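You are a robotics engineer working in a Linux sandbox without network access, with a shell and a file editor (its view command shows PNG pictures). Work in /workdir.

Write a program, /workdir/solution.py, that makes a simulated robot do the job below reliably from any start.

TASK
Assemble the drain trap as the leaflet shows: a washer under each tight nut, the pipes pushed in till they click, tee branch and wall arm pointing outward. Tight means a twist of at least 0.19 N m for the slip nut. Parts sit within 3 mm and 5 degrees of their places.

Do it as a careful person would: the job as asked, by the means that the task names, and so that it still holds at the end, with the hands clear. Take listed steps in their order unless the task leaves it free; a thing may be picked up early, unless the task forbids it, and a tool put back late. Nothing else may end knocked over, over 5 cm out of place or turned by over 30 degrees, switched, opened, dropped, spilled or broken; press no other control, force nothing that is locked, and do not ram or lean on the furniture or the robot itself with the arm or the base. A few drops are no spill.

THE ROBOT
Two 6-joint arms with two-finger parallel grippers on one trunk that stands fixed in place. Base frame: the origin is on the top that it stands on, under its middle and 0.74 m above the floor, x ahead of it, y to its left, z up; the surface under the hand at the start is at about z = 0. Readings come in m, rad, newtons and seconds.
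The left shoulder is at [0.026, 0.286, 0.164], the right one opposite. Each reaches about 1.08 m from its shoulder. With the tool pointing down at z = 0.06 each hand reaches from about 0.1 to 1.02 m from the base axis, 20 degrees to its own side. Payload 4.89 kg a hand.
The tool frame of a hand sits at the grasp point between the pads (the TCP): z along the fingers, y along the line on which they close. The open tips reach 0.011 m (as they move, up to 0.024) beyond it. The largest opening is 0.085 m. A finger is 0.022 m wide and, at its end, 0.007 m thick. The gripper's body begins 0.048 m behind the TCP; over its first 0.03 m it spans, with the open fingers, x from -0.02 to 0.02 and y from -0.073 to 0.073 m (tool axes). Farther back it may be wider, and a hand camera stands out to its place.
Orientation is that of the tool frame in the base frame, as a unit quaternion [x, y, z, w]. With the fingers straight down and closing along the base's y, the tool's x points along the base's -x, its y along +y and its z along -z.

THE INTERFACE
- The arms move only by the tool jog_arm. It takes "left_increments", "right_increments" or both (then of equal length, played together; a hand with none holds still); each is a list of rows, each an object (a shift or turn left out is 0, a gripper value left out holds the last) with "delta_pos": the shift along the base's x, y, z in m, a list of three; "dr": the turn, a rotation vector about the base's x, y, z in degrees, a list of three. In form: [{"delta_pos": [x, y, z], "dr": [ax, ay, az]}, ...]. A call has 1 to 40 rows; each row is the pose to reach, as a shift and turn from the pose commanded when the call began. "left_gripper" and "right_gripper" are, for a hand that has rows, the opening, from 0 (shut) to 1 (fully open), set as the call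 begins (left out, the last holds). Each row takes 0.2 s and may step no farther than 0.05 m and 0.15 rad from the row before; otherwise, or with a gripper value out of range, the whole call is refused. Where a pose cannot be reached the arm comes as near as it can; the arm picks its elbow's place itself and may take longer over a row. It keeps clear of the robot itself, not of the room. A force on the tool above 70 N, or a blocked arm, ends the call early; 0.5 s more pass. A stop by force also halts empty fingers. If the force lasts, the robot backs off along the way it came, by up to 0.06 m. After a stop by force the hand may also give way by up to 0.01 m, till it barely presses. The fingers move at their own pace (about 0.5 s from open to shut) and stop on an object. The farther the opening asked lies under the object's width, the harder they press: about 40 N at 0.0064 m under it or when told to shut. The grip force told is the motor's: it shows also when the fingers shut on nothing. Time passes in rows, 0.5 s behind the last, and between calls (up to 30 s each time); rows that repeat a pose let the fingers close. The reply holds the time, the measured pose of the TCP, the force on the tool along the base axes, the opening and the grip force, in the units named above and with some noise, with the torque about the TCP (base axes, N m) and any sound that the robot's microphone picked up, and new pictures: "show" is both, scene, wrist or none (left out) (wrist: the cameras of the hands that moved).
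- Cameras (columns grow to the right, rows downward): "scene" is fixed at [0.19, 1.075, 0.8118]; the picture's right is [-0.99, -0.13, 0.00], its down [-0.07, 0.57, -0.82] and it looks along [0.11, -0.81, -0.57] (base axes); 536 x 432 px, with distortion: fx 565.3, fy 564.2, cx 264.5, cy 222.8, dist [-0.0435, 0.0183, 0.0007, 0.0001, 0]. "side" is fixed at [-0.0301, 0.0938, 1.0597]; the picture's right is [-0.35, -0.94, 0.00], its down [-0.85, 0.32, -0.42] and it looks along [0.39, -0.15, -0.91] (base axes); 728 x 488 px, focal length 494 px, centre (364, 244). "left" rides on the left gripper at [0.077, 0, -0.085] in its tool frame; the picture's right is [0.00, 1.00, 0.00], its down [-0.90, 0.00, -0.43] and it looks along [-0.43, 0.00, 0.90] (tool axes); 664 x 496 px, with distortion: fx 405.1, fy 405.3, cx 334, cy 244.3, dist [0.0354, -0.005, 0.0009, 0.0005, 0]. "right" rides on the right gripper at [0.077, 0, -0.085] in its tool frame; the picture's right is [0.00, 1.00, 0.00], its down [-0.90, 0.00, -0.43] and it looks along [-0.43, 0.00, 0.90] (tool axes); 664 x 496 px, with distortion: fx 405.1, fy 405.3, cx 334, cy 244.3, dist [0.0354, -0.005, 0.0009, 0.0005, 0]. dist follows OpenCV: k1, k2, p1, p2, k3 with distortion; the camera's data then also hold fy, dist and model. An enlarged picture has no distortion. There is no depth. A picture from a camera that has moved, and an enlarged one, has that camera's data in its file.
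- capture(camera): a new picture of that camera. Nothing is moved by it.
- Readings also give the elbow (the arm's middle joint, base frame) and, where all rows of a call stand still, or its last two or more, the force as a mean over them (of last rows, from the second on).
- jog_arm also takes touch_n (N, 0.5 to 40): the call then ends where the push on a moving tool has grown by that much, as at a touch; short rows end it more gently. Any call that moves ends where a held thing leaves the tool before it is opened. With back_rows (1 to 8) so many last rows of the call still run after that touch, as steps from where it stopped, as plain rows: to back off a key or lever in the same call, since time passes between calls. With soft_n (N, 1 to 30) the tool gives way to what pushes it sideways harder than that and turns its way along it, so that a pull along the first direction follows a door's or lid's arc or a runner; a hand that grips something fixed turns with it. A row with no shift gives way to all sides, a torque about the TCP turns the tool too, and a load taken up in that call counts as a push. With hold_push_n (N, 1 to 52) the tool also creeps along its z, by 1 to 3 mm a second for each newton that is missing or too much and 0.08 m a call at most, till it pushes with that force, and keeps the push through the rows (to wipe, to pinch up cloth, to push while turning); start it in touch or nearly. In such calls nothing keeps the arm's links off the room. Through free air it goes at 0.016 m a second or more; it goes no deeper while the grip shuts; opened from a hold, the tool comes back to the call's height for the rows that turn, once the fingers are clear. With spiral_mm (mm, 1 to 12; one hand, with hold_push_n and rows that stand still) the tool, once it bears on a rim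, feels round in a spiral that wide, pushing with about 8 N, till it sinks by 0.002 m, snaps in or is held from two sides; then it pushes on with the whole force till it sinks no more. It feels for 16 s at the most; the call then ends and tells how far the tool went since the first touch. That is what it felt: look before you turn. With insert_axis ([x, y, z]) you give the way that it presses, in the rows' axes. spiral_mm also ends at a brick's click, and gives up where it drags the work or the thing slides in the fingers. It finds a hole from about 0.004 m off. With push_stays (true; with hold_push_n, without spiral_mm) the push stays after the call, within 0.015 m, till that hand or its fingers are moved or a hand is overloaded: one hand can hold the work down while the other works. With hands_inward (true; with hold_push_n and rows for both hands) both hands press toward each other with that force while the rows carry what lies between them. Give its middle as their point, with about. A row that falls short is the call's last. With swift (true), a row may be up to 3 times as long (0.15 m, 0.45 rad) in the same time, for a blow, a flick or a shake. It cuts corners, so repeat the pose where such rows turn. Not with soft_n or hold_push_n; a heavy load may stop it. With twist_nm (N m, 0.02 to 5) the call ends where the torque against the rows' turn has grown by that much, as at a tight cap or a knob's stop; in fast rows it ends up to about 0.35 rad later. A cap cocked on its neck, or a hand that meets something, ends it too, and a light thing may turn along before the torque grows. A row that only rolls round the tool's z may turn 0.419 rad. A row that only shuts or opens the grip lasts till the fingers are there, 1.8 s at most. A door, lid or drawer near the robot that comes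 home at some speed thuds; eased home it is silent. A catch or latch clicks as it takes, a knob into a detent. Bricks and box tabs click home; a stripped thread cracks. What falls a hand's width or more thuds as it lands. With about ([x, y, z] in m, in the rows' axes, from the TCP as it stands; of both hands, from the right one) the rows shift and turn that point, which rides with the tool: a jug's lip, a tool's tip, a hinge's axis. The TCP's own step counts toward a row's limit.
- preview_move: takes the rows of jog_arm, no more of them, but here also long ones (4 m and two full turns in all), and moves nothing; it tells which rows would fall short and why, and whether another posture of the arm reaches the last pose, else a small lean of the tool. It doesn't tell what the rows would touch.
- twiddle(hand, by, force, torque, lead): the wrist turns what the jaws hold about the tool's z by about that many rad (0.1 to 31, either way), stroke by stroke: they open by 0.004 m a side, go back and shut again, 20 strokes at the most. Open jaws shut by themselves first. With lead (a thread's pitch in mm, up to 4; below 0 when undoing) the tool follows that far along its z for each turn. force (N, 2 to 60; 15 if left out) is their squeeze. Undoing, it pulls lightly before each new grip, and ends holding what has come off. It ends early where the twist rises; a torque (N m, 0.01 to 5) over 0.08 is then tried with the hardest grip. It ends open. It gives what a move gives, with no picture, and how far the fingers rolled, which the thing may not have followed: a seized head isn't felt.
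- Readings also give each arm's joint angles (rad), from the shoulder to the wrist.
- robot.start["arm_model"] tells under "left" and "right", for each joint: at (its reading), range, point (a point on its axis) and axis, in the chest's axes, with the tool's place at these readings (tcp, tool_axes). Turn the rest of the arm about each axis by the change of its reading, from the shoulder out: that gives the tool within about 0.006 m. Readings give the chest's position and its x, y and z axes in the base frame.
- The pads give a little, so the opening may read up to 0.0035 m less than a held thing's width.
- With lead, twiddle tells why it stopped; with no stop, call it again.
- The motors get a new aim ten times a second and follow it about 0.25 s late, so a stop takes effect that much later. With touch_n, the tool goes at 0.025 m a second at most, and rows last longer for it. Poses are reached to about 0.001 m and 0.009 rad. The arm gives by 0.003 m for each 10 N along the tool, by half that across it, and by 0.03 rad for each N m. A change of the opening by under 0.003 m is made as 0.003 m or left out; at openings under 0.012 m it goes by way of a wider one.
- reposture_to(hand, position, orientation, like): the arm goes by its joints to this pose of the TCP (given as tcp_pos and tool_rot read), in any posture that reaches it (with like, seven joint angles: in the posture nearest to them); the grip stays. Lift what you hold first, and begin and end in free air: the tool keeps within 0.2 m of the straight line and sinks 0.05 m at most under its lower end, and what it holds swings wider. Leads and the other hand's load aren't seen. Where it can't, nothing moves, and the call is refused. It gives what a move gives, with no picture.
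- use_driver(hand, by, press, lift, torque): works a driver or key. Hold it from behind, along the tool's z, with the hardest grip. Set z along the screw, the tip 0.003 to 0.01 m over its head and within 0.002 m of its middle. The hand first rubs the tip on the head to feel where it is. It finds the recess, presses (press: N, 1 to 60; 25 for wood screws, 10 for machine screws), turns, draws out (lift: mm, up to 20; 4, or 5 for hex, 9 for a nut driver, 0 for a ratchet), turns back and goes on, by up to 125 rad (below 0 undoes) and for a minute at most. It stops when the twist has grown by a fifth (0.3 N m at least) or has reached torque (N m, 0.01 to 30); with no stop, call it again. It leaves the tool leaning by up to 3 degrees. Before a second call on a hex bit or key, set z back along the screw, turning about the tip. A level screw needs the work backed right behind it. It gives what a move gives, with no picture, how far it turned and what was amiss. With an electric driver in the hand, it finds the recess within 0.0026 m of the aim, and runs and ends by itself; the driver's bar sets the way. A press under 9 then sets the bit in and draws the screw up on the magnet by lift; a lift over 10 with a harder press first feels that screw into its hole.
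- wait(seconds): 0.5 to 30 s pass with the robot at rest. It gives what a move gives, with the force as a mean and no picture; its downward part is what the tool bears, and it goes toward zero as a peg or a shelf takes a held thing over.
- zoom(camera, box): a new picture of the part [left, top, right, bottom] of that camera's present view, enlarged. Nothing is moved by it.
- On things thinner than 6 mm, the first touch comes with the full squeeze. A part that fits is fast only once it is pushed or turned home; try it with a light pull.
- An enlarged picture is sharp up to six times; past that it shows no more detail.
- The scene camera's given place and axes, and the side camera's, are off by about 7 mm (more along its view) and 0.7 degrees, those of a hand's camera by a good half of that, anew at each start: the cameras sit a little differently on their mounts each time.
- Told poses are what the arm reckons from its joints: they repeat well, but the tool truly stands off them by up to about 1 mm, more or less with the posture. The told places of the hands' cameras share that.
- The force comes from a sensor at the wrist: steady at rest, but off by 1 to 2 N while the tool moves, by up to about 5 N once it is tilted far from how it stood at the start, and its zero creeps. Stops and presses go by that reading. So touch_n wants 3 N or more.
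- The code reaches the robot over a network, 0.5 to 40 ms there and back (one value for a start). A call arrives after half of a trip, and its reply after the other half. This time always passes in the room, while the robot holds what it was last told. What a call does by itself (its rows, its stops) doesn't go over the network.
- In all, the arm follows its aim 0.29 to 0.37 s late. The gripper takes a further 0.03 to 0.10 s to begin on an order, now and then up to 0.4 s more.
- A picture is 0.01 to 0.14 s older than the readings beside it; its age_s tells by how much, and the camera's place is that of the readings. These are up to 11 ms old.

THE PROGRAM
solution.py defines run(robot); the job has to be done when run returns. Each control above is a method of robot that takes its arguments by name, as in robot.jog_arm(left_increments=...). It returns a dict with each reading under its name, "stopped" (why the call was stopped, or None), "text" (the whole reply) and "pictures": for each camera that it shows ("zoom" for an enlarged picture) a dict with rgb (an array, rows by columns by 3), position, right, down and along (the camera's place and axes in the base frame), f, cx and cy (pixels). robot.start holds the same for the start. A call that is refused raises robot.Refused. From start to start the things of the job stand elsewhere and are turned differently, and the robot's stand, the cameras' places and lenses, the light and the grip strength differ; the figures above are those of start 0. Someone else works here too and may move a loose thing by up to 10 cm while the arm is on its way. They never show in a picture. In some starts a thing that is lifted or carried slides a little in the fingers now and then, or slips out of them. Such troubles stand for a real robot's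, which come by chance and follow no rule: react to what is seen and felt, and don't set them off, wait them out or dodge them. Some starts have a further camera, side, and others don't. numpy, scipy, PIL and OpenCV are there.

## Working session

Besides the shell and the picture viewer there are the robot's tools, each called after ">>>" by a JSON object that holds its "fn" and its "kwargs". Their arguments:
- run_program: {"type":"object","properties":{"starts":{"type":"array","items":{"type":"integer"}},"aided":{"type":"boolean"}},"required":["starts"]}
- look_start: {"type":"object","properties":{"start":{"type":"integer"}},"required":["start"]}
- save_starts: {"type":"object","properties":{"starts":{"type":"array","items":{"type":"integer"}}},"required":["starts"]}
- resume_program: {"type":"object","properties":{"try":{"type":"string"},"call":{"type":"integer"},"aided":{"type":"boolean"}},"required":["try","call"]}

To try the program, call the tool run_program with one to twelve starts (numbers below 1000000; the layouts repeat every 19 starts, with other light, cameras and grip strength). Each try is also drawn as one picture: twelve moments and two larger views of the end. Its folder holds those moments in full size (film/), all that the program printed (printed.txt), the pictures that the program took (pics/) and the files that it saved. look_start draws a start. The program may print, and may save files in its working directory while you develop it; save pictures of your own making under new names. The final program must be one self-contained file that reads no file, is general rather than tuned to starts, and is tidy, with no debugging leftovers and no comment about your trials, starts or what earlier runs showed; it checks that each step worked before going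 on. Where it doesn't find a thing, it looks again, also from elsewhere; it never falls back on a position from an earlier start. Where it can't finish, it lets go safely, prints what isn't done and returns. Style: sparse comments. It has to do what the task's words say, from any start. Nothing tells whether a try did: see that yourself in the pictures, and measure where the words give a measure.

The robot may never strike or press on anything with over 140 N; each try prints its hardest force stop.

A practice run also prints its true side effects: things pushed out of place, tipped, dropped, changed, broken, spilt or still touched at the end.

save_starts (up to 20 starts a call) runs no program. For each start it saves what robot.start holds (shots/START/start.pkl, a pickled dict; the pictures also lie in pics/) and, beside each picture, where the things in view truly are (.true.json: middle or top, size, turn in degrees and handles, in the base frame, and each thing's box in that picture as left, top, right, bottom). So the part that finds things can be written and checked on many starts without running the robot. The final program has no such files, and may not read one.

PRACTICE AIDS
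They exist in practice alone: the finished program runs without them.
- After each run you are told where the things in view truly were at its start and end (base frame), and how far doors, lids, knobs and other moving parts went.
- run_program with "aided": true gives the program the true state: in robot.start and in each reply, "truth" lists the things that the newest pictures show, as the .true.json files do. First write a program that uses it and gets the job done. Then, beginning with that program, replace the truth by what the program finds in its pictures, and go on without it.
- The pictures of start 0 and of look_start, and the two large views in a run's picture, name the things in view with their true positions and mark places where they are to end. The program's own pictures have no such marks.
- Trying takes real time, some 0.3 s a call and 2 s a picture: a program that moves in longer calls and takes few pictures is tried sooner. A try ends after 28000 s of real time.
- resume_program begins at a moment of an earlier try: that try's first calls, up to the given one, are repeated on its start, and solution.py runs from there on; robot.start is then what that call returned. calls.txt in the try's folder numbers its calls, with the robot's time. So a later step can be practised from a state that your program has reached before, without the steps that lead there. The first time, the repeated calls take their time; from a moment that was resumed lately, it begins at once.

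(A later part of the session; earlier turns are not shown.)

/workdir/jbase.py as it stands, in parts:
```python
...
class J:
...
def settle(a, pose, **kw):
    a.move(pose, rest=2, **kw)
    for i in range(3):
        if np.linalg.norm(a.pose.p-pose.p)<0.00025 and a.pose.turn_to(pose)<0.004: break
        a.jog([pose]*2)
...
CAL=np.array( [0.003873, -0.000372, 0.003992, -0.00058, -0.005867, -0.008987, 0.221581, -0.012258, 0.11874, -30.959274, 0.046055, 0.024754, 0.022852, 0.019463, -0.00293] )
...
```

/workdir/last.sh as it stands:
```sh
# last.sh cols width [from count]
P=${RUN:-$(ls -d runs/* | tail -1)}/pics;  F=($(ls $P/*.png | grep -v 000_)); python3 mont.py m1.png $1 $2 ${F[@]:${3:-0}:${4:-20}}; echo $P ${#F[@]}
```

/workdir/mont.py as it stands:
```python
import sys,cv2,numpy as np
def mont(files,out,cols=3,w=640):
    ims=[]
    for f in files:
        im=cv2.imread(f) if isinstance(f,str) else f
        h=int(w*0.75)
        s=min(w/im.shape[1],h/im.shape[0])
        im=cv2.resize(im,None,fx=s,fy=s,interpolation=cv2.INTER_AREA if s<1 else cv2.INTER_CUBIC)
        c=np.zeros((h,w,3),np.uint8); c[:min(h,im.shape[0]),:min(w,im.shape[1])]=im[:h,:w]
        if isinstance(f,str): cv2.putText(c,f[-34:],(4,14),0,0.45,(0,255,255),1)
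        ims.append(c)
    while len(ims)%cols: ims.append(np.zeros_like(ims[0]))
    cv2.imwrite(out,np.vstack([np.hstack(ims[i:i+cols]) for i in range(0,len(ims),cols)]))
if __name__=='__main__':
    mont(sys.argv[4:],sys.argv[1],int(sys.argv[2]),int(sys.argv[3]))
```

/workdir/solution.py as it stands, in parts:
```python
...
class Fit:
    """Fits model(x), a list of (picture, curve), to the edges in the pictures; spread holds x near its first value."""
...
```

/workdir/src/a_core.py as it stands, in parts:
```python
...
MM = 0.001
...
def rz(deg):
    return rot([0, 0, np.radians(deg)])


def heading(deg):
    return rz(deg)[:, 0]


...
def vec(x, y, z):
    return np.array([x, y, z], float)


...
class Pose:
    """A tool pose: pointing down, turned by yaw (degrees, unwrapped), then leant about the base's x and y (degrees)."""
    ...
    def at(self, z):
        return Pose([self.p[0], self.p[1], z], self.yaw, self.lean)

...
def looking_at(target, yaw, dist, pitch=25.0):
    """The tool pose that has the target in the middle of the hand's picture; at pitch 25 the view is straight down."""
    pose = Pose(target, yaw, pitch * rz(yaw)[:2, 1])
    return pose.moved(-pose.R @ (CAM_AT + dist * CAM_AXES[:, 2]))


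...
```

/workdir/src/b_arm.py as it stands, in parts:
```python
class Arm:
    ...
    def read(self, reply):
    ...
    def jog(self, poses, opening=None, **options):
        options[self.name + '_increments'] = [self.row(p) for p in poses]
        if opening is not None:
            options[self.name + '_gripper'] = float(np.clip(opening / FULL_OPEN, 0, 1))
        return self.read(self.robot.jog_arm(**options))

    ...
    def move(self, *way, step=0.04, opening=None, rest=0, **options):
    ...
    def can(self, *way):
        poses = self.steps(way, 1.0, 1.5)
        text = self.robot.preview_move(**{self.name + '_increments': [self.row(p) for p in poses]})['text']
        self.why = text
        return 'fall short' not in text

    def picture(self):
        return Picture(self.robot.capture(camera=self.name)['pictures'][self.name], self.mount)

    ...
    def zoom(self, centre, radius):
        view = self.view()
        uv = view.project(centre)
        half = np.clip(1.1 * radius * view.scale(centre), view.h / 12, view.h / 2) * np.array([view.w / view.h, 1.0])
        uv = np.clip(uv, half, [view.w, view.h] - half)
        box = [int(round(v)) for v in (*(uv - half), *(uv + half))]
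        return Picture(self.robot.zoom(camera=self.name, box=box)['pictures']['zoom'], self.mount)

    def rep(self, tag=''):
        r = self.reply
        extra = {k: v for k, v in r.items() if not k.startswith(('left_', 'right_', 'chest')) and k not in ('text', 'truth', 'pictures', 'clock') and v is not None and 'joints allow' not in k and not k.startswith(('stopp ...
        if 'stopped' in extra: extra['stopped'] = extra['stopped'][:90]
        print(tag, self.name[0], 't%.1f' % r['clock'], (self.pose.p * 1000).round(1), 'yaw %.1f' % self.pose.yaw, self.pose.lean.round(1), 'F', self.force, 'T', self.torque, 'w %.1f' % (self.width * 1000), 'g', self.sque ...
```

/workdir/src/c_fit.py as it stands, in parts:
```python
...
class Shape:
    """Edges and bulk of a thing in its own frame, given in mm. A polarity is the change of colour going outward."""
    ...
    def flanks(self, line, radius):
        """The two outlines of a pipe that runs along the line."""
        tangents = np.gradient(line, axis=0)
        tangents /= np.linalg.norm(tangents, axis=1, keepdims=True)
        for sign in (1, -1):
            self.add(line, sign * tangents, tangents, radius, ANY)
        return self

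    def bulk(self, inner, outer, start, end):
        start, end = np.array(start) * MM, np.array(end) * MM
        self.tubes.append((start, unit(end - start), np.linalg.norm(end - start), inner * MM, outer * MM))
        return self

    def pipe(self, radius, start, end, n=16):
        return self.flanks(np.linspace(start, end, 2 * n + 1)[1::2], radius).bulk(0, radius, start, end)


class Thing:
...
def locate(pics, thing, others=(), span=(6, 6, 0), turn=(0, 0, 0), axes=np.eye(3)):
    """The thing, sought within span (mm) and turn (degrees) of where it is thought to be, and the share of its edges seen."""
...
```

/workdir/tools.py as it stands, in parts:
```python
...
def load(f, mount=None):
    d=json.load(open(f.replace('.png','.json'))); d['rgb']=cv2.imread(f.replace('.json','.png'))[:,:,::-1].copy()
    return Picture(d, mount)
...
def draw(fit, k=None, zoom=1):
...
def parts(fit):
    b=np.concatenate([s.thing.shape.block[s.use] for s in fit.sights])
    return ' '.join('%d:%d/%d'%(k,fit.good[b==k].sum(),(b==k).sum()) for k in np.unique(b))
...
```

View /workdir/m1.png

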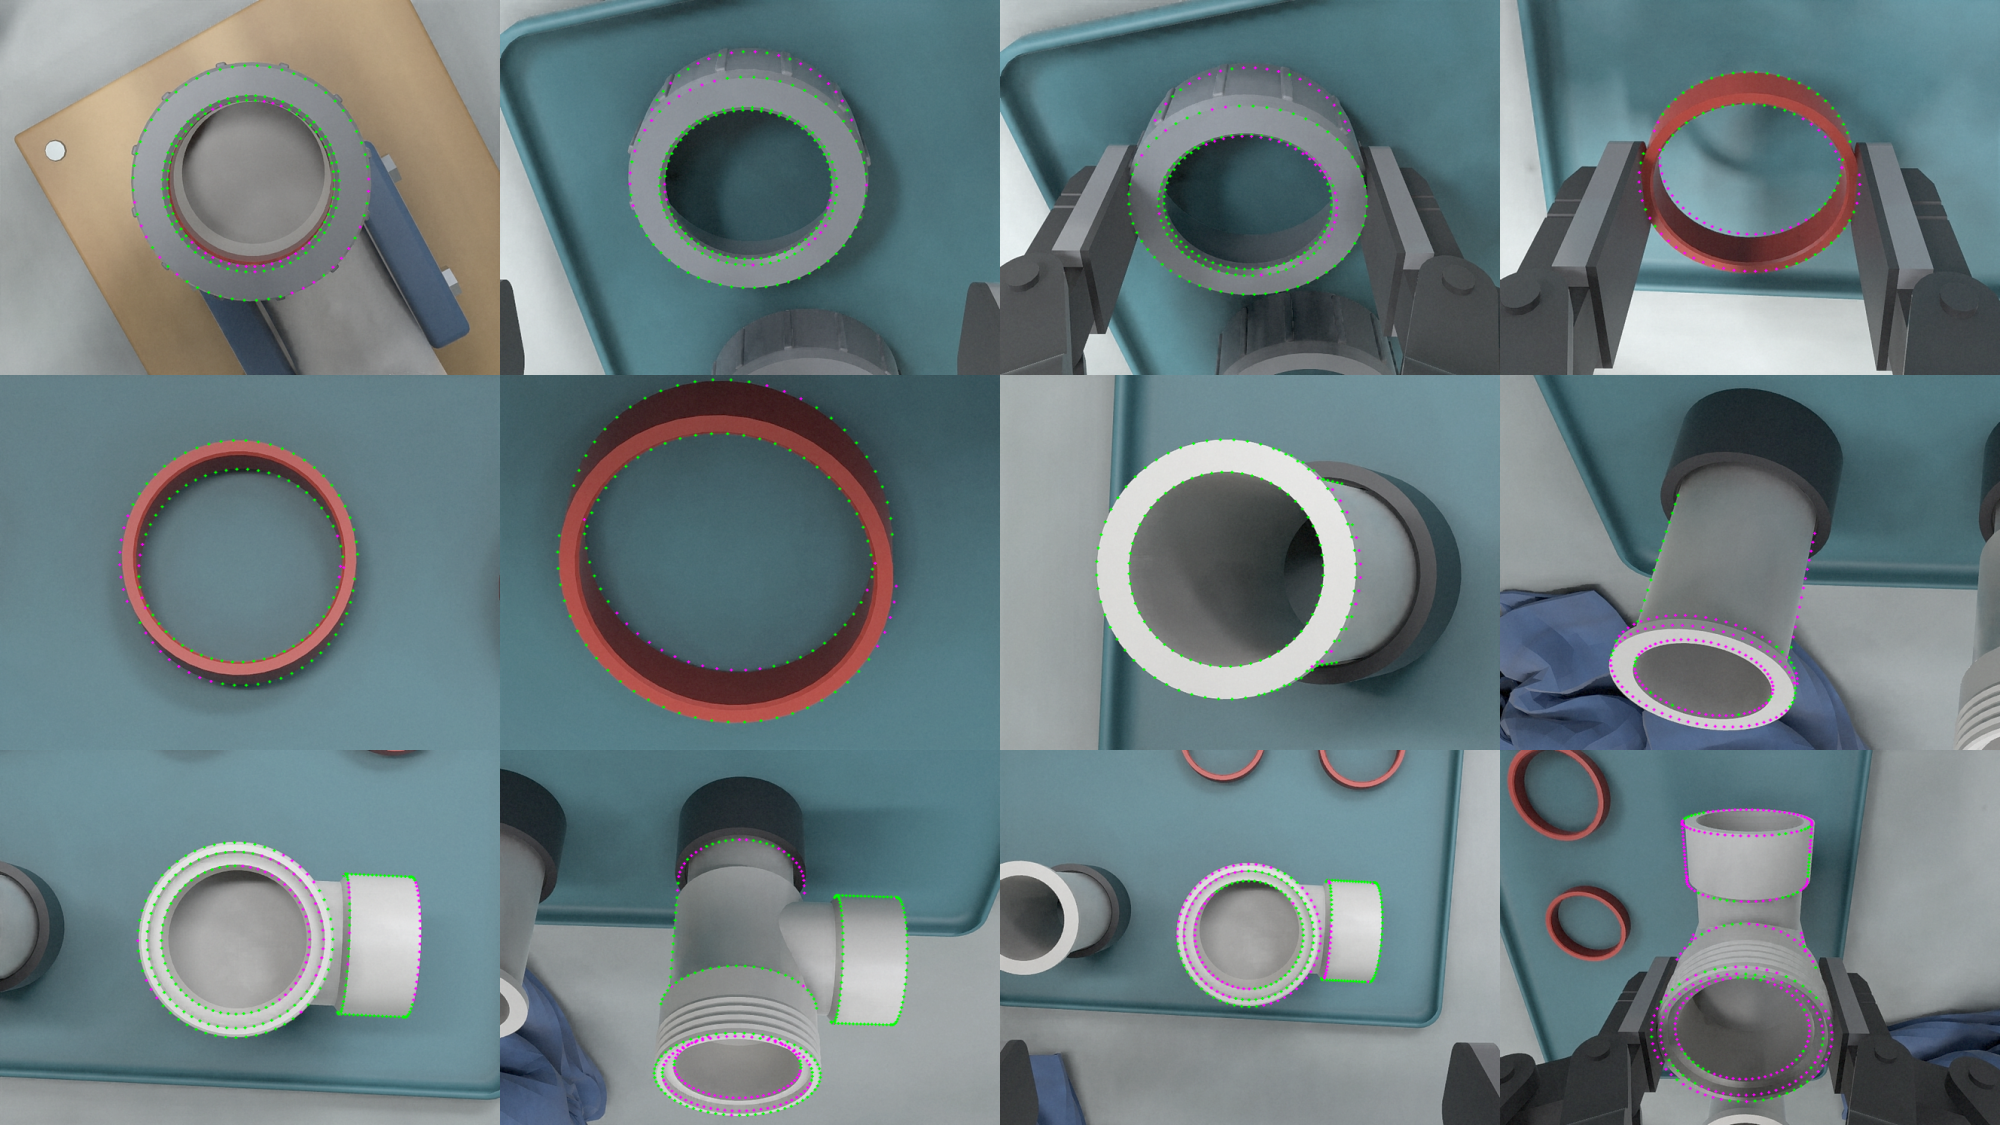

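```bash
cd /workdir && cat > e15.py <<'E'
def run(robot):
    j = J(robot); a = j.L; a.mount = CAL[:6]
    a.move(a.pose.at(0.28), opening=0.085)
    T = vec(0.343,0.284,0.07); P = vec(0.339,0.194,0.06); W = vec(0.334,-0.306,0.08)
    def look(c,yaw,d,pitch,r):
        p = looking_at(c,yaw,d,pitch)
        if not a.can(p.at(max(p.p[2],0.28)),p): print('cannot',c,yaw,pitch); return
        a.move(a.pose.at(max(a.pose.p[2],0.28)), p.at(max(p.p[2],0.28))); settle(a,p); a.jog([a.pose]*2); a.zoom(c,r); a.rep()
    for yaw,pitch,d in ((0,25,.26),(0,-10,.26),(0,-25,0.28),(-90,0,.26),(90,-15,.28),(45,-10,.27)):
        look(T,yaw,d,pitch,0.06)
        a.zoom(P,0.05)
    for yaw,pitch,d in ((0,25,.28),(0,-5,.3),(-80,25,.28),(-80,-10,.3),(-40,-10,.3),(-120,0,.3)):
        look(W,yaw,d,pitch,0.08)
    V = vec(0.334,-0.306,0)-0.058*heading(-78)
    a.move(a.pose.at(0.25),Pose([V[0],V[1],0.2],-78),opening=0.06)
    settle(a,Pose([V[0],V[1],0.15],-78)); a.picture()
    settle(a,Pose([V[0],V[1],0.08],-78)); a.rep('grasp'); a.picture()
    a.jog([a.pose]*4,0); a.rep('closed'); a.picture(); print([t for t in a.reply['truth'] if t['name']=='wall arm'])
    a.move(a.pose.at(0.125),step=0.01); a.move(a.pose.at(0.23),rest=2); a.rep('up'); a.picture(); print([t for t in a.reply['truth'] if t['name']=='wall arm'])
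    a.read(robot.wait(seconds=20)); a.rep(); a.picture(); print([t for t in a.reply['truth'] if t['name']=='wall arm'])
    robot.zoom(camera='side',box=[380,130,600,290])
E
cat > mk.sh <<'E'
cat src/a_core.py src/b_arm.py c_fit_old.py jbase.py $1 > solution.py
E
bash mk.sh e15.py
```

```text
(no output)
```

>>> {"fn": "resume_program", "kwargs": {"try": "013_start0", "call": 102, "aided": true}}

```text
start 0: the program ran to its end; ended at 354 s after 114 calls; force stops 0; side effects: trap arm is still touched; picture: runs/017_start0/film.png
truly, at the start (base frame, m): clamped trap bend middle [0.221, -0.011, 0.059], turned -31.0 degrees; slip washer middle [0.251, 0.341, 0.009], turned -92.0 degrees; slip washer middle [0.248, 0.269, 0.009], turned -92.0 degrees; slip washer middle [0.245, 0.197, 0.009], turned -92.0 degrees; slip nut middle [0.228, -0.259, 0.014], turned -78.0 degrees; slip nut middle [0.245, -0.337, 0.014], turned -78.0 degrees; baffle tee middle [0.343, 0.299, 0.059], turned -92.0 degrees; wall arm middle [0.334, -0.306, 0.059], turned -78.0 degrees; slip nut middle [0.261, -0.414, 0.014], turned -78.0 degrees; tailpiece middle [0.338, 0.195, 0.047], turned -92.0 degrees; blue work t-shirt middle [0.527, 0.099, 0.04], its own corners (two of the hem, then the upper outer ends) [[0.41, 0.109, 0.002], [0.538, 0.117, 0.002], [0.426, -0.005, 0.002], [0.454, 0.169, 0.001]], the middle of its top edge [0.661, 0.075, 0.005], 13% lying open; drain trap leaflet middle [0.525, -0.3, 0.133], turned -90.0 degrees; slip washer tray middle [0.296, 0.267, 0.015], turned -92.0 degrees; folded work t-shirt middle [0.529, -0.671, 0.037], turned -89.0 degrees; folded work t-shirt middle [0.546, -0.666, 0.017], turned -91.0 degrees; shirt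 board middle [0.535, -0.667, 0.004], turned -90.0 degrees
truly, at the end (base frame, m): clamped trap bend middle [0.22, -0.011, 0.059], turned -31.0 degrees; slip washer middle [0.251, 0.341, 0.009], turned -92.0 degrees; slip washer middle [0.248, 0.269, 0.009], turned -92.0 degrees; slip washer middle [0.181, 0.014, 0.12], turned -63.0 degrees; slip nut middle [0.181, 0.013, 0.117], turned -136.0 degrees; slip nut middle [0.245, -0.337, 0.014], turned -78.0 degrees; baffle tee middle [0.343, 0.299, 0.059], turned -92.0 degrees; wall arm middle [0.335, -0.306, 0.209], turned -78.0 degrees; slip nut middle [0.261, -0.414, 0.014], turned -78.0 degrees; tailpiece middle [0.338, 0.195, 0.047], turned -92.0 degrees; slip nut tray middle [0.288, -0.328, 0.038], turned -78.0 degrees; drain trap leaflet middle [0.525, -0.3, 0.133], turned -90.0 degrees; grinding chamber leaflet middle [0.629, -0.115, 0.813], turned -90.0 degrees; blue work t-shirt middle [0.527, 0.099, 0.04], its own corners (two of the hem, then the upper outer ends) [[0.41, 0.109, 0.002], [0.538, 0.117, 0.002], [0.426, -0.005, 0.002], [0.454, 0.169, 0.001]], the middle of its top edge [0.661, 0.075, 0.005], 13% lying open
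 l t224.6 [375.2 284.1 220.4] yaw -0.1 [ 0. 25.] F [0.5 1.  0.6] T [-0.15  0.04  0.03] w 85.1 g 0.0 {}
 l t232.8 [282.9 284.4 211.3] yaw 0.0 [ 0.  -9.9] F [-0.4 -0.1  0.1] T [-0.02 -0.07  0.01] w 85.1 g 0.1 {}
 l t240.4 [232.7 283.7 204. ] yaw 0.0 [  0. -25.] F [-0.9 -0.1  0. ] T [-0.01 -0.14 -0.01] w 85.1 g 0.1 {}
 l t250.8 [343.6 318.6 220.7] yaw -89.9 [0.2 0.4] F [0.1 0.4 0.1] T [-0.09  0.   -0.01] w 85.1 g 0.1 {}
 l t263.6 [343.  199.5 221.1] yaw 90.0 [15.   0.1] F [-0.3 -1.2 -0.6] T [ 0.16 -0.06  0.  ] w 85.1 g 0.2 {}
 l t272.3 [296.  237.8 219.8] yaw 44.8 [ 7.4 -6.9] F [-0.2 -1.  -0.1] T [ 0.13 -0.04  0.04] w 85.1 g 0.0 {}
 l t281.9 [ 365.2 -305.8  250.3] yaw -0.5 [-0.1 24.6] F [0.6 0.  0.5] T [ 0.    0.07 -0.02] w 85.1 g 0.0 {}
 l t289.5 [ 266.6 -305.7  261. ] yaw 0.0 [ 0.3 -4.7] F [-0.2 -0.2  0. ] T [ 0.01 -0.04  0.  ] w 85.1 g 0.1 {}
cannot [ 0.33 -0.31  0.08] -80 25
 l t298.8 [ 319.2 -223.2  253.7] yaw -79.9 [-9.8 -1.7] F [0.1 0.8 0.2] T [-0.12  0.02 -0.01] w 85.1 g 0.0 {}
 l t306.8 [ 270.6 -252.8  254.4] yaw -40.3 [-6.5 -7.6] F [-0.1  0.7  0.3] T [-0.11 -0.01 -0.02] w 85.1 g 0.0 {}
 l t316.1 [ 359.1 -261.5  265.4] yaw -119.7 [ 0.  -0.3] F [0.1 0.  0.1] T [-0.02  0.01 -0.01] w 85.1 g 0.0 {}
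grasp l t327.9 [ 321.7 -249.1   79.4] yaw -78.0 [ 0.  -0.2] F [-0.4  0.4  0.2] T [-0.06 -0.05  0.  ] w 60.5 g 0.1 {}
closed l t329.6 [ 321.7 -249.1   79.7] yaw -78.0 [ 0.2 -0.1] F [0.2 0.1 0.3] T [-0.01 -0.04  0.  ] w 38.1 g 39.8 {}
[{'name': 'wall arm', 'centre': [0.334, -0.306, 0.059], 'size': [0.154, 0.038, 0.109], 'yaw': -78.0, 'tilt': 0, 'foot_top_z': [0.004, 0.113]}]
up l t333.0 [ 322.1 -249.8  230.1] yaw -78.0 [ 0.2 -0.1] F [-0.4 -0.1 -1.1] T [ 0.02 -0.06 -0.01] w 38.1 g 39.2 {}
[{'name': 'wall arm', 'centre': [0.335, -0.306, 0.209], 'size': [0.154, 0.038, 0.109], 'yaw': -78.0, 'tilt': 0, 'foot_top_z': [0.154, 0.264]}]
 l t353.6 [ 322.1 -249.8  230. ] yaw -78.0 [ 0.2 -0.1] F [-0.6 -0.1 -1.3] T [ 0.02 -0.08  0.  ] w 38.1 g 39.7 {}
[{'name': 'wall arm', 'centre': [0.335, -0.306, 0.209], 'size': [0.154, 0.038, 0.109], 'yaw': -78.0, 'tilt': 0, 'foot_top_z': [0.154, 0.264]}]
```

```bash
cd /workdir && bash last.sh 5 400 2 25; tail -5 runs/017_start0/calls.txt; grep cannot runs/017_start0/printed.txt
```

```text
runs/017_start0/pics 25
212 333.0 s jog_arm
213 333.1 s capture
214 353.6 s wait
215 353.6 s capture
216 353.6 s zoom
cannot [ 0.33 -0.31  0.08] -80 25
```

View /workdir/m1.png

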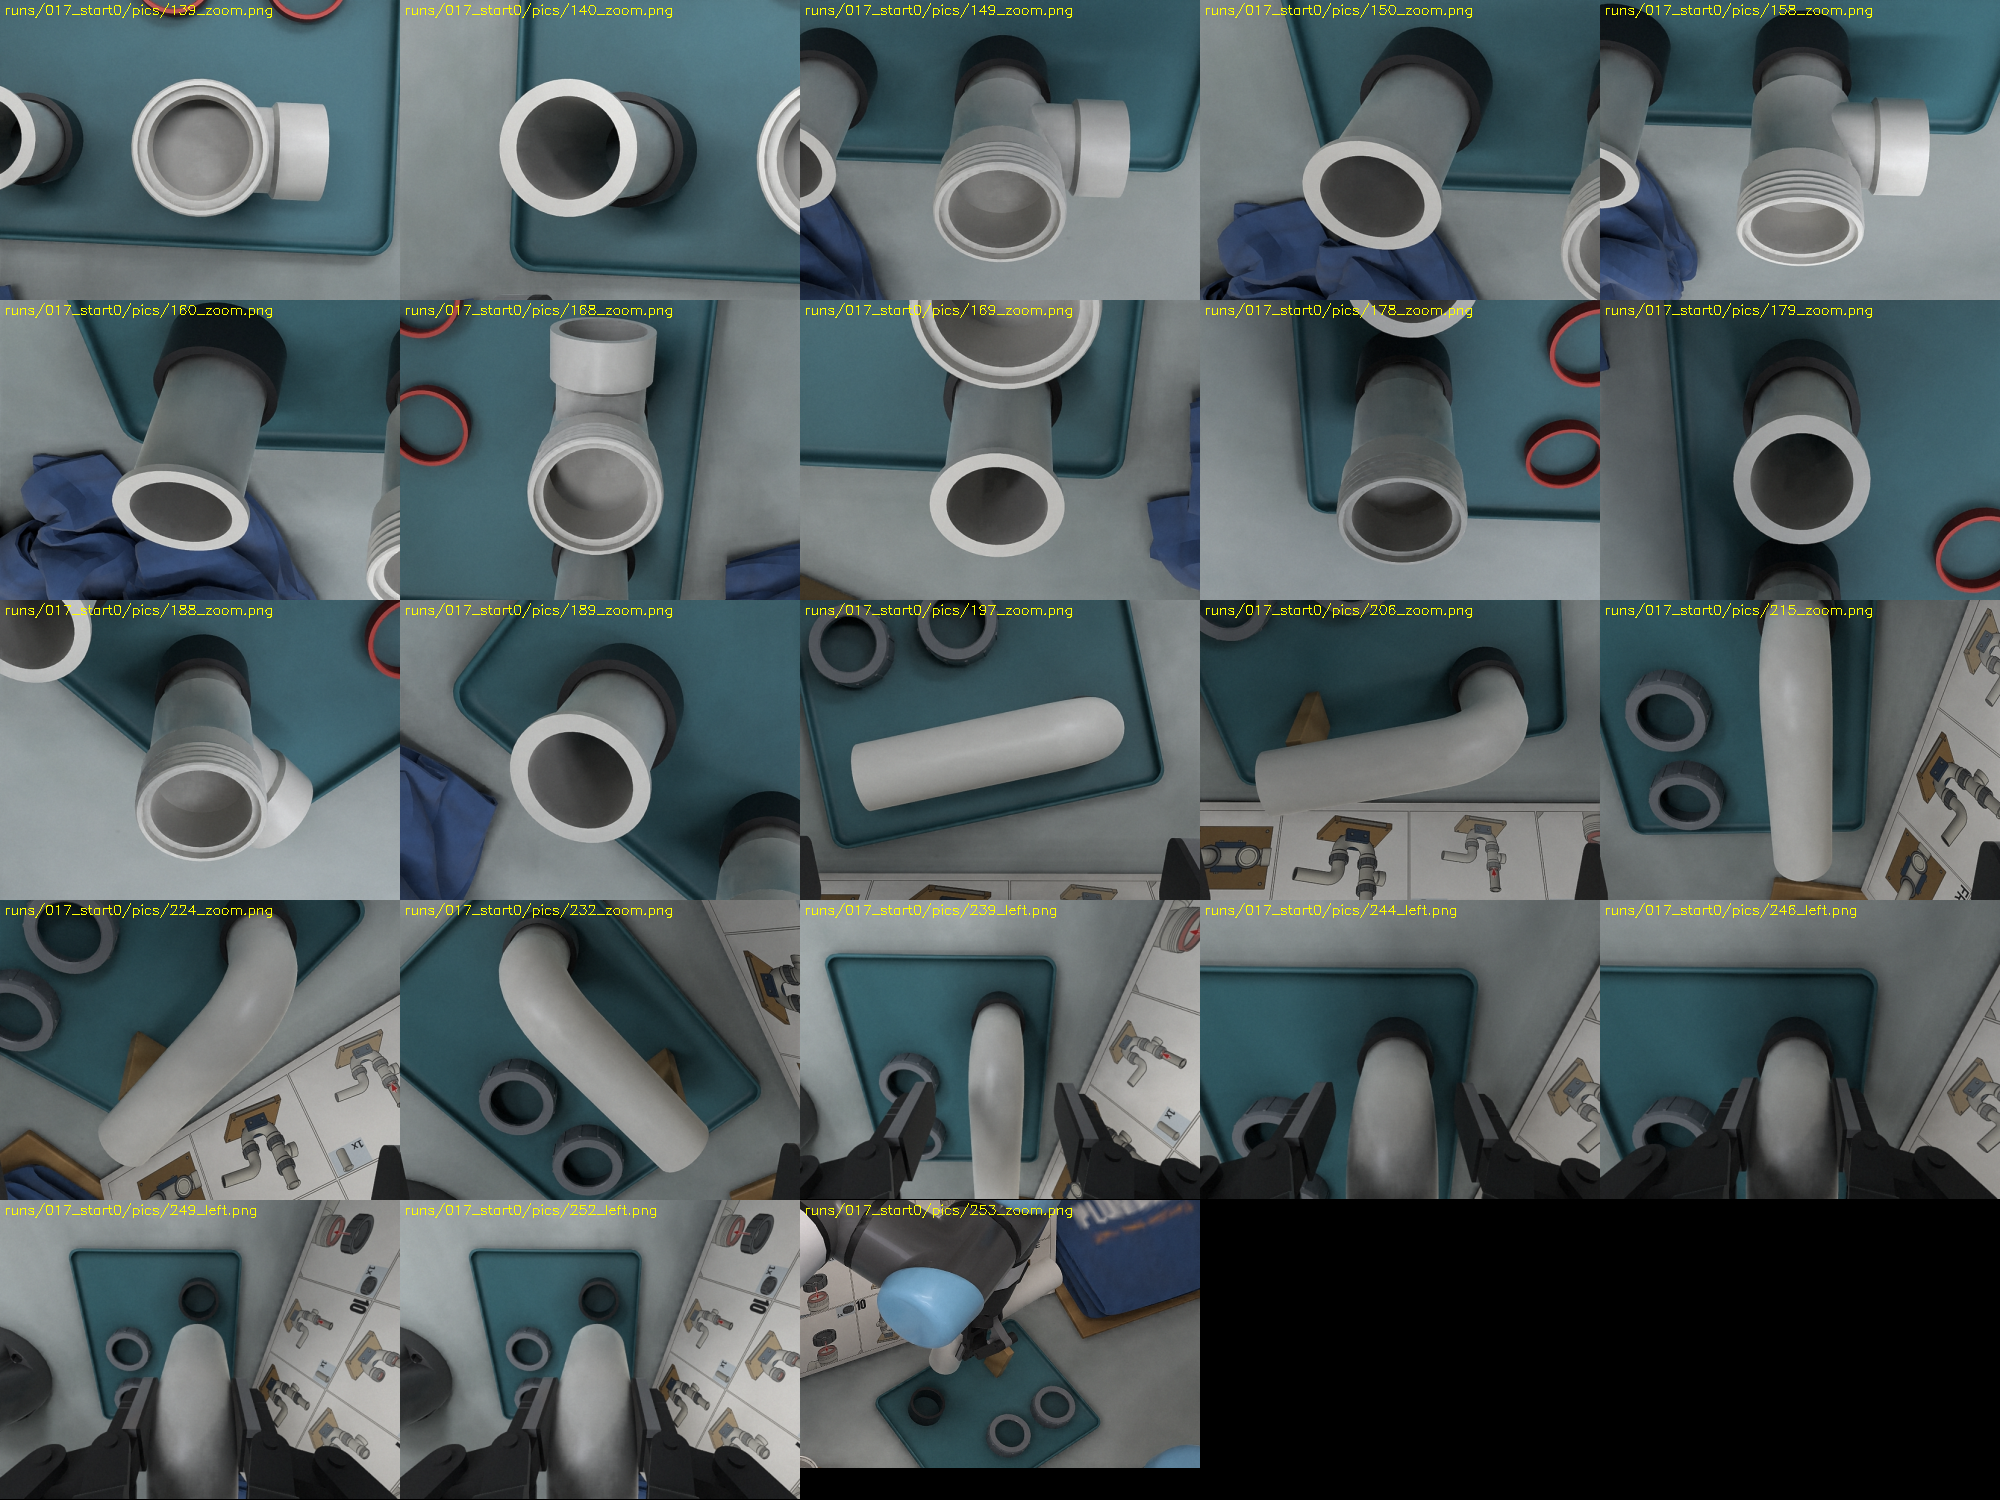

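```bash
cd /workdir && cat > t4.py <<'E'
from tools import *
CAL=np.load('cal0.npy'); L=lambda n: load(glob.glob('runs/017_start0/pics/%d_*.png'%n)[0],CAL[:6])
def geo(make, g0, ids, c, yaw, spread=1.0, reaches=(3,2,1.5,1,0.8,0.5,0.4,0.4,0.4)):
    g0=np.array(g0,float); n=len(g0); pics=[L(i) for i in ids]
    t=locate(pics,Thing(make(g0),np.array(c)*MM,rz(yaw)),span=(3,3,0))
    def model(x):
        s=make(g0+x[:n]*spread)
        return [(p,Thing(s,t.p+x[n:n+3]*2*MM+x[n+4+3*i:n+7+3*i]*0.15*MM,rz(t.yaw+x[n+3]*2)),()) for i,p in enumerate(pics)]
    f=Fit(model,n+4+3*len(pics),reaches); x=f.x
    print(g0+x[:n]*spread,'share %.2f'%f.share,parts(f)); print('  ',(t.p+x[n:n+3]*2*MM)*1e3,t.yaw+x[n+3]*2,(x[n+4:]*0.15))
    return draw(f)
def tail(g): return Shape().rim(g[0],0,-LIGHTER).rim(g[1],0,LIGHTER).rim(g[0],g[2],outline=1).bulk(0,g[0],(0,0,0),(0,0,g[2])).pipe(g[3],(0,0,-3),(0,0,-58))
def tee(g):
    s=Shape().rim(g[0],0).rim(g[1],0,LIGHTER).rim(g[10],g[11],LIGHTER).bulk(22.8,25,(0,0,0),(0,0,-3)).bulk(0,25,(0,0,-3.3),(0,0,g[2]))
    s.rim(g[3],g[2],outline=1).pipe(g[4],(0,0,g[2]),(0,0,g[5])).rim(g[4],g[5],outline=1).bulk(0,19,(0,0,-70),(0,0,-110))
    X=vec(1,0,0); o=vec(0,0,g[6])
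    s.pipe(g[7],o+g[8]*X,o+g[9]*X).rim(g[7],g[9],origin=o,axis=X).rim(g[7],g[8],origin=o,axis=X).bulk(0,19,o,o+g[8]*X)
    return s
def arm(g):
    r,B,Lg=g
    a=np.radians(np.linspace(0,90,21))[:,None]
    bend=np.hstack([B*(1-np.cos(a)),0*a,B*(np.sin(a)-1)])
    s=Shape().pipe(r,(0,0,-60),(0,0,-B),10).flanks(bend,r).pipe(r,(B,0,0),(Lg,0,0),30).rim(r,Lg,axis=vec(1,0,0))
    for i in range(0,20,4): s.bulk(0,r,bend[i],bend[i+4])
    return s
ims=[]
ims+=geo(tail,[22.5,17,-3,19],[140,150,160,179,189],(339.5,194,89),0)
ims+=geo(tee,[25,22.8,-23,25,21,-68,-46,22,32,52,19.4,-3],[139,149,158,168,188],(343.2,283.9,114),88,spread=2,reaches=(2,1.5,1,0.8,0.5,0.4,0.4,0.4))
ims+=geo(arm,[19,38,135],[197,206,215,224,232],(322,-249.3,94),-78,spread=3)
mont(ims,'m1.png',5,400)
E
python3 t4.py
```

```text
[22.57 16.85 -0.11 19.13] share 0.91 0:293/300 1:300/300 2:124/131 3:47/79 4:48/79
   [339.43 194.17  90.29] 1.1722249819402458e-06 [ 0.11  0.17 -0.07  0.17 -0.08  0.16 -0.12 -0.16 -0.06 -0.08  0.03  0.01 -0.08  0.04 -0.04]
[ 25.08  22.86 -23.76  24.98  22.6  -66.6  -46.58  21.52  31.91  52.05  19.48  -2.56] share 0.90 0:280/300 1:210/300 2:289/300 3:97/107 4:16/20 5:43/44 6:77/83 7:63/66 8:80/80 9:177/186 10:155/168
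   [342.98 284.17 114.6 ] 87.82096138481143 [-0.04  0.14  0.02  0.13 -0.04  0.1  -0.06 -0.14 -0.11  0.05 -0.02  0.01 -0.08  0.06 -0.01]
[ 19.13  34.55 135.11] share 0.94 0:33/35 1:34/35 2:89/96 3:93/98 4:148/150 5:136/150 6:150/161
   [ 321.88 -249.52   94.93] -77.92781683549467 [ 0.05 -0.04  0.    0.03  0.05  0.02 -0.15 -0.03  0.02  0.   -0.05  0.01  0.06  0.08 -0.06]
```

View /workdir/m1.png

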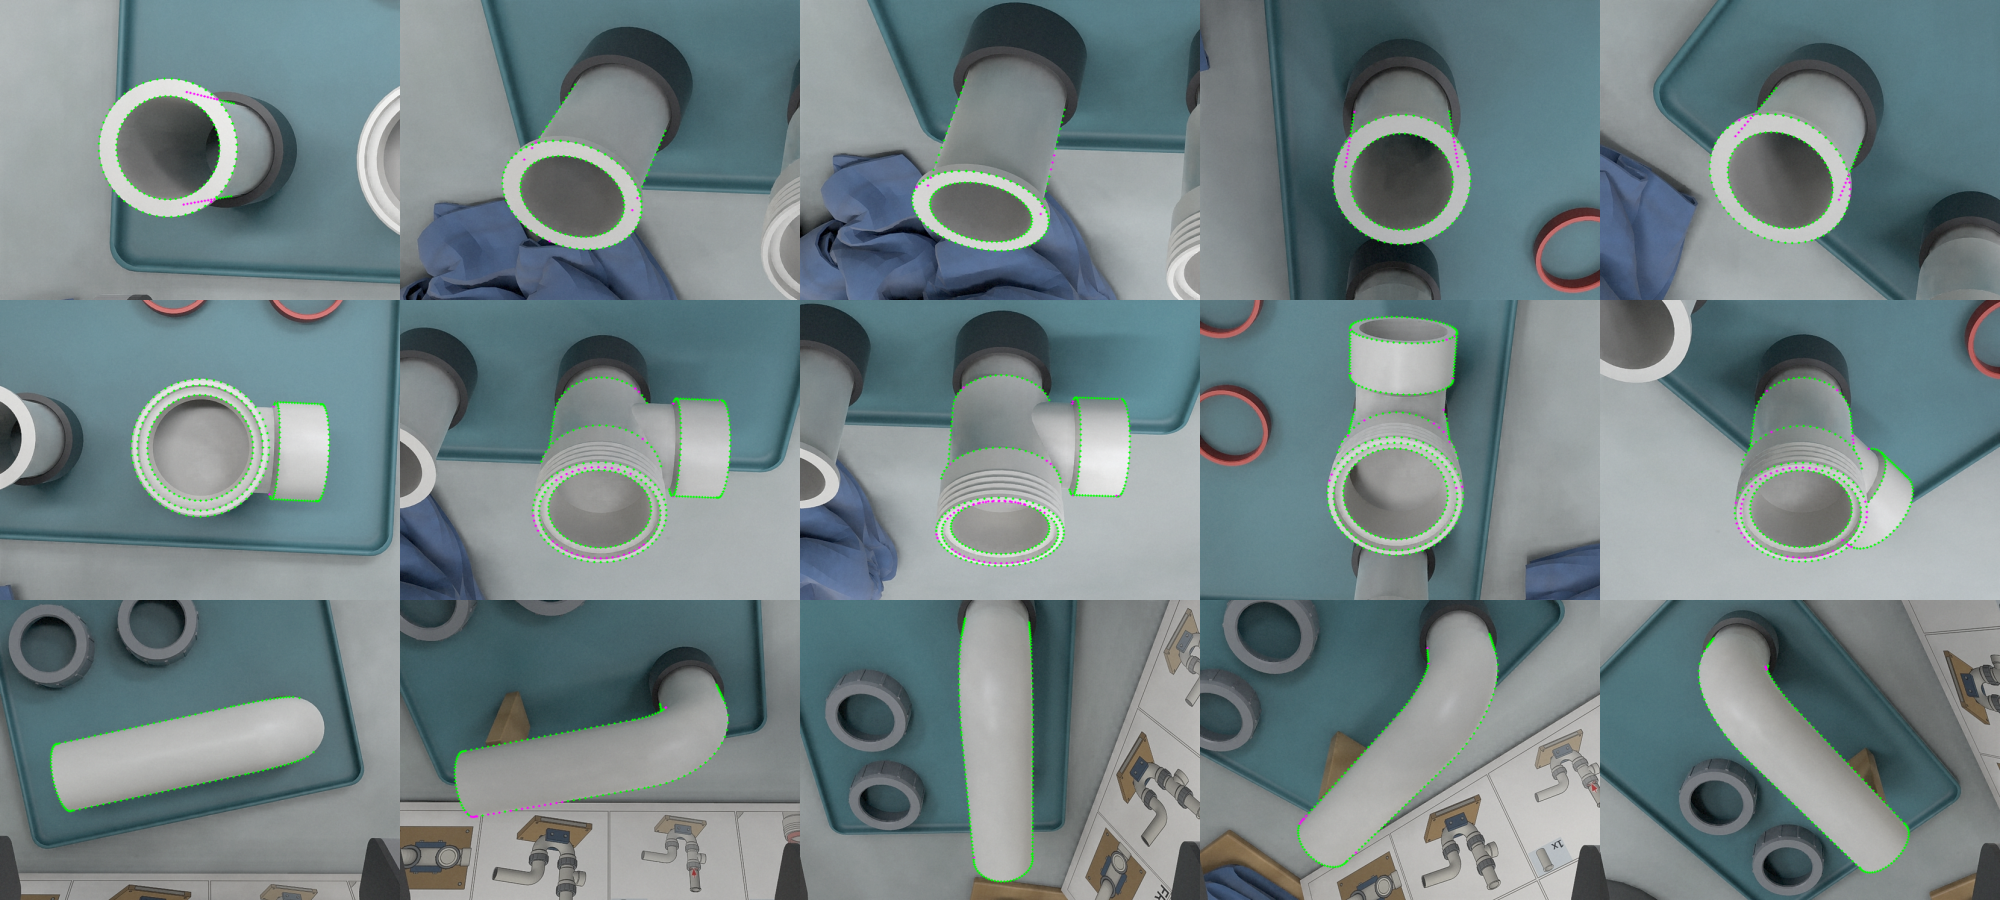

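```bash
cd /workdir && python3 - <<'E'
from tools import *
for s in range(19):
    d=pickle.load(open(f'shots/{s}/start.pkl','rb')); p=d['pictures']['left']
    R=Rot.from_quat(d['left_tool_rot']).as_matrix()
    print(s,(p['position']-np.array(d['left_tcp_pos']))@R*1e3, np.array(p['along'])@R, p['f'],p['rgb'].shape[:2],np.array(d['arm_model']['left']['point'][0]), d['left_tcp_pos'], d['right_tcp_pos'], d['chest position'])
E
for s in 0 9; do ls runs/008_start$s/pics | grep png | tr '\n' ' '; done; python3 mont.py m1.png 3 660 $(ls runs/008_start9/pics/*left.png | sed -n 2,4p) $(ls runs/008_start12/pics/*left.png | sed -n 2,4p)
```

```text
0 [ 76.2   -0.37 -85.3 ] [-0.43  0.    0.9 ] 405.1 (496, 664) [0.06 0.42 0.  ] [0.5374, 0.1606, 0.3208] [0.5916, -0.3869, 0.3445] [0.0, 0.0001, 0.1641]
1 [ 76.8  -1.1 -85.8] [-0.43 -0.    0.9 ] 405.1 (496, 664) [0.06 0.42 0.  ] [0.5643, 0.2379, 0.332] [0.6322, -0.3682, 0.322] [0.0, 0.0, 0.1639]
2 [ 78.2   0.1 -85.9] [-0.43 -0.    0.9 ] 405.1 (496, 664) [0.06 0.42 0.  ] [0.5262, 0.1937, 0.3596] [0.4342, -0.1922, 0.3665] [0.0, -0.0001, 0.1639]
3 [ 76.23   0.63 -85.55] [-0.43  0.    0.9 ] 405.1 (496, 664) [0.06 0.42 0.  ] [0.5278, 0.1901, 0.2613] [0.6062, -0.3368, 0.3069] [0.0, 0.0, 0.1641]
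4 [ 78.1   0.5 -85.5] [-0.43 -0.    0.9 ] 405.1 (496, 664) [0.06 0.42 0.  ] [0.5612, 0.0034, 0.351] [0.4411, -0.3468, 0.3591] [0.0001, -0.0001, 0.1639]
5 [ 77.5   0.9 -85.5] [-0.43 -0.    0.9 ] 405.1 (496, 664) [0.06 0.42 0.  ] [0.5366, 0.1623, 0.3549] [0.4919, -0.2699, 0.3617] [-0.0002, 0.0001, 0.1641]
6 [ 76.03  -1.   -85.55] [-0.43  0.    0.9 ] 405.1 (496, 664) [0.06 0.42 0.  ] [0.5351, 0.1689, 0.3339] [0.5291, -0.4278, 0.2702] [0.0002, -0.0002, 0.164]
7 [ 77.53  -0.97 -85.35] [-0.43 -0.    0.9 ] 405.1 (496, 664) [0.06 0.42 0.  ] [0.5369, 0.1643, 0.3359] [0.6171, -0.2789, 0.3401] [-0.0001, -0.0001, 0.1639]
8 [ 76.33   1.   -85.45] [-0.43 -0.    0.9 ] 405.1 (496, 664) [0.06 0.42 0.  ] [0.5488, 0.1178, 0.341] [0.4943, -0.2653, 0.3565] [-0.0001, 0.0001, 0.164]
9 [ 77.2   -0.97 -85.5 ] [-0.43 -0.    0.9 ] 405.1 (496, 664) [0.06 0.42 0.  ] [0.5308, 0.1834, 0.3408] [0.68, -0.3417, 0.2739] [0.0001, 0.0, 0.164]
10 [ 75.9   0.7 -85.5] [-0.43 -0.    0.9 ] 405.1 (496, 664) [0.06 0.42 0.  ] [0.5883, 0.1416, 0.3236] [0.5049, -0.2455, 0.332] [0.0, -0.0, 0.1641]
11 [ 75.67  -0.12 -85.15] [-0.43  0.    0.9 ] 405.1 (496, 664) [0.06 0.42 0.  ] [0.5237, 0.1992, 0.2967] [0.4895, -0.2741, 0.33] [-0.0001, -0.0001, 0.1639]
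12 [ 77.2    1.35 -85.4 ] [-0.43  0.    0.9 ] 405.1 (496, 664) [0.06 0.42 0.  ] [0.4748, -0.0102, 0.2807] [0.3393, -0.7174, 0.326] [-0.0, -0.0001, 0.164]
13 [ 76.7   1.3 -85.4] [-0.43  0.    0.9 ] 405.1 (496, 664) [0.06 0.42 0.  ] [0.561, 0.0085, 0.3174] [0.3641, -0.7184, 0.3447] [0.0001, 0.0001, 0.1641]
14 [ 77.2   -0.65 -85.4 ] [-0.43 -0.    0.9 ] 405.1 (496, 664) [0.06 0.42 0.  ] [0.6414, 0.2334, 0.2631] [0.5907, -0.3396, 0.322] [0.0, -0.0002, 0.1639]
15 [ 76.9  -1.6 -85.6] [-0.43 -0.    0.9 ] 405.1 (496, 664) [0.06 0.42 0.  ] [0.5736, 0.2252, 0.2862] [0.4922, -0.269, 0.2707] [-0.0, -0.0003, 0.1641]
16 [ 77.6   0.3 -85.1] [-0.43 -0.    0.9 ] 405.1 (496, 664) [0.06 0.42 0.  ] [0.5588, -0.0509, 0.3165] [0.4877, -0.6346, 0.3365] [0.0001, -0.0001, 0.1639]
17 [ 76.37   0.48 -85.35] [-0.43 -0.    0.9 ] 405.1 (496, 664) [0.06 0.42 0.  ] [0.5325, 0.1763, 0.3536] [0.5261, -0.1947, 0.3535] [-0.0001, 0.0, 0.164]
18 [ 76.    -0.67 -85.6 ] [-0.43  0.    0.9 ] 405.1 (496, 664) [0.06 0.42 0.  ] [0.5452, 0.1299, 0.2622] [0.5736, -0.2881, 0.297] [-0.0001, -0.0001, 0.1641]
000_left.png 000_right.png 000_scene.png 000_side.png 005_left.png 006_left.png 007_left.png 009_left.png 010_zoom.png 011_left.png 013_zoom.png 014_left.png 015_zoom.png 016_left.png 018_left.png 019_zoom.png 020_left.png 022_zoom.png 023_left.png 024_zoom.png 000_left.png 000_right.png 000_scene.png 000_side.png 005_left.png 006_left.png 007_left.png 009_left.png 010_zoom.png 011_left.png 013_zoom.png 014_left.png 015_zoom.png 016_left.png 018_left.png 019_zoom.png 020_left.png 022_zoom.png 023_left.png 024_zoom.png 
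```

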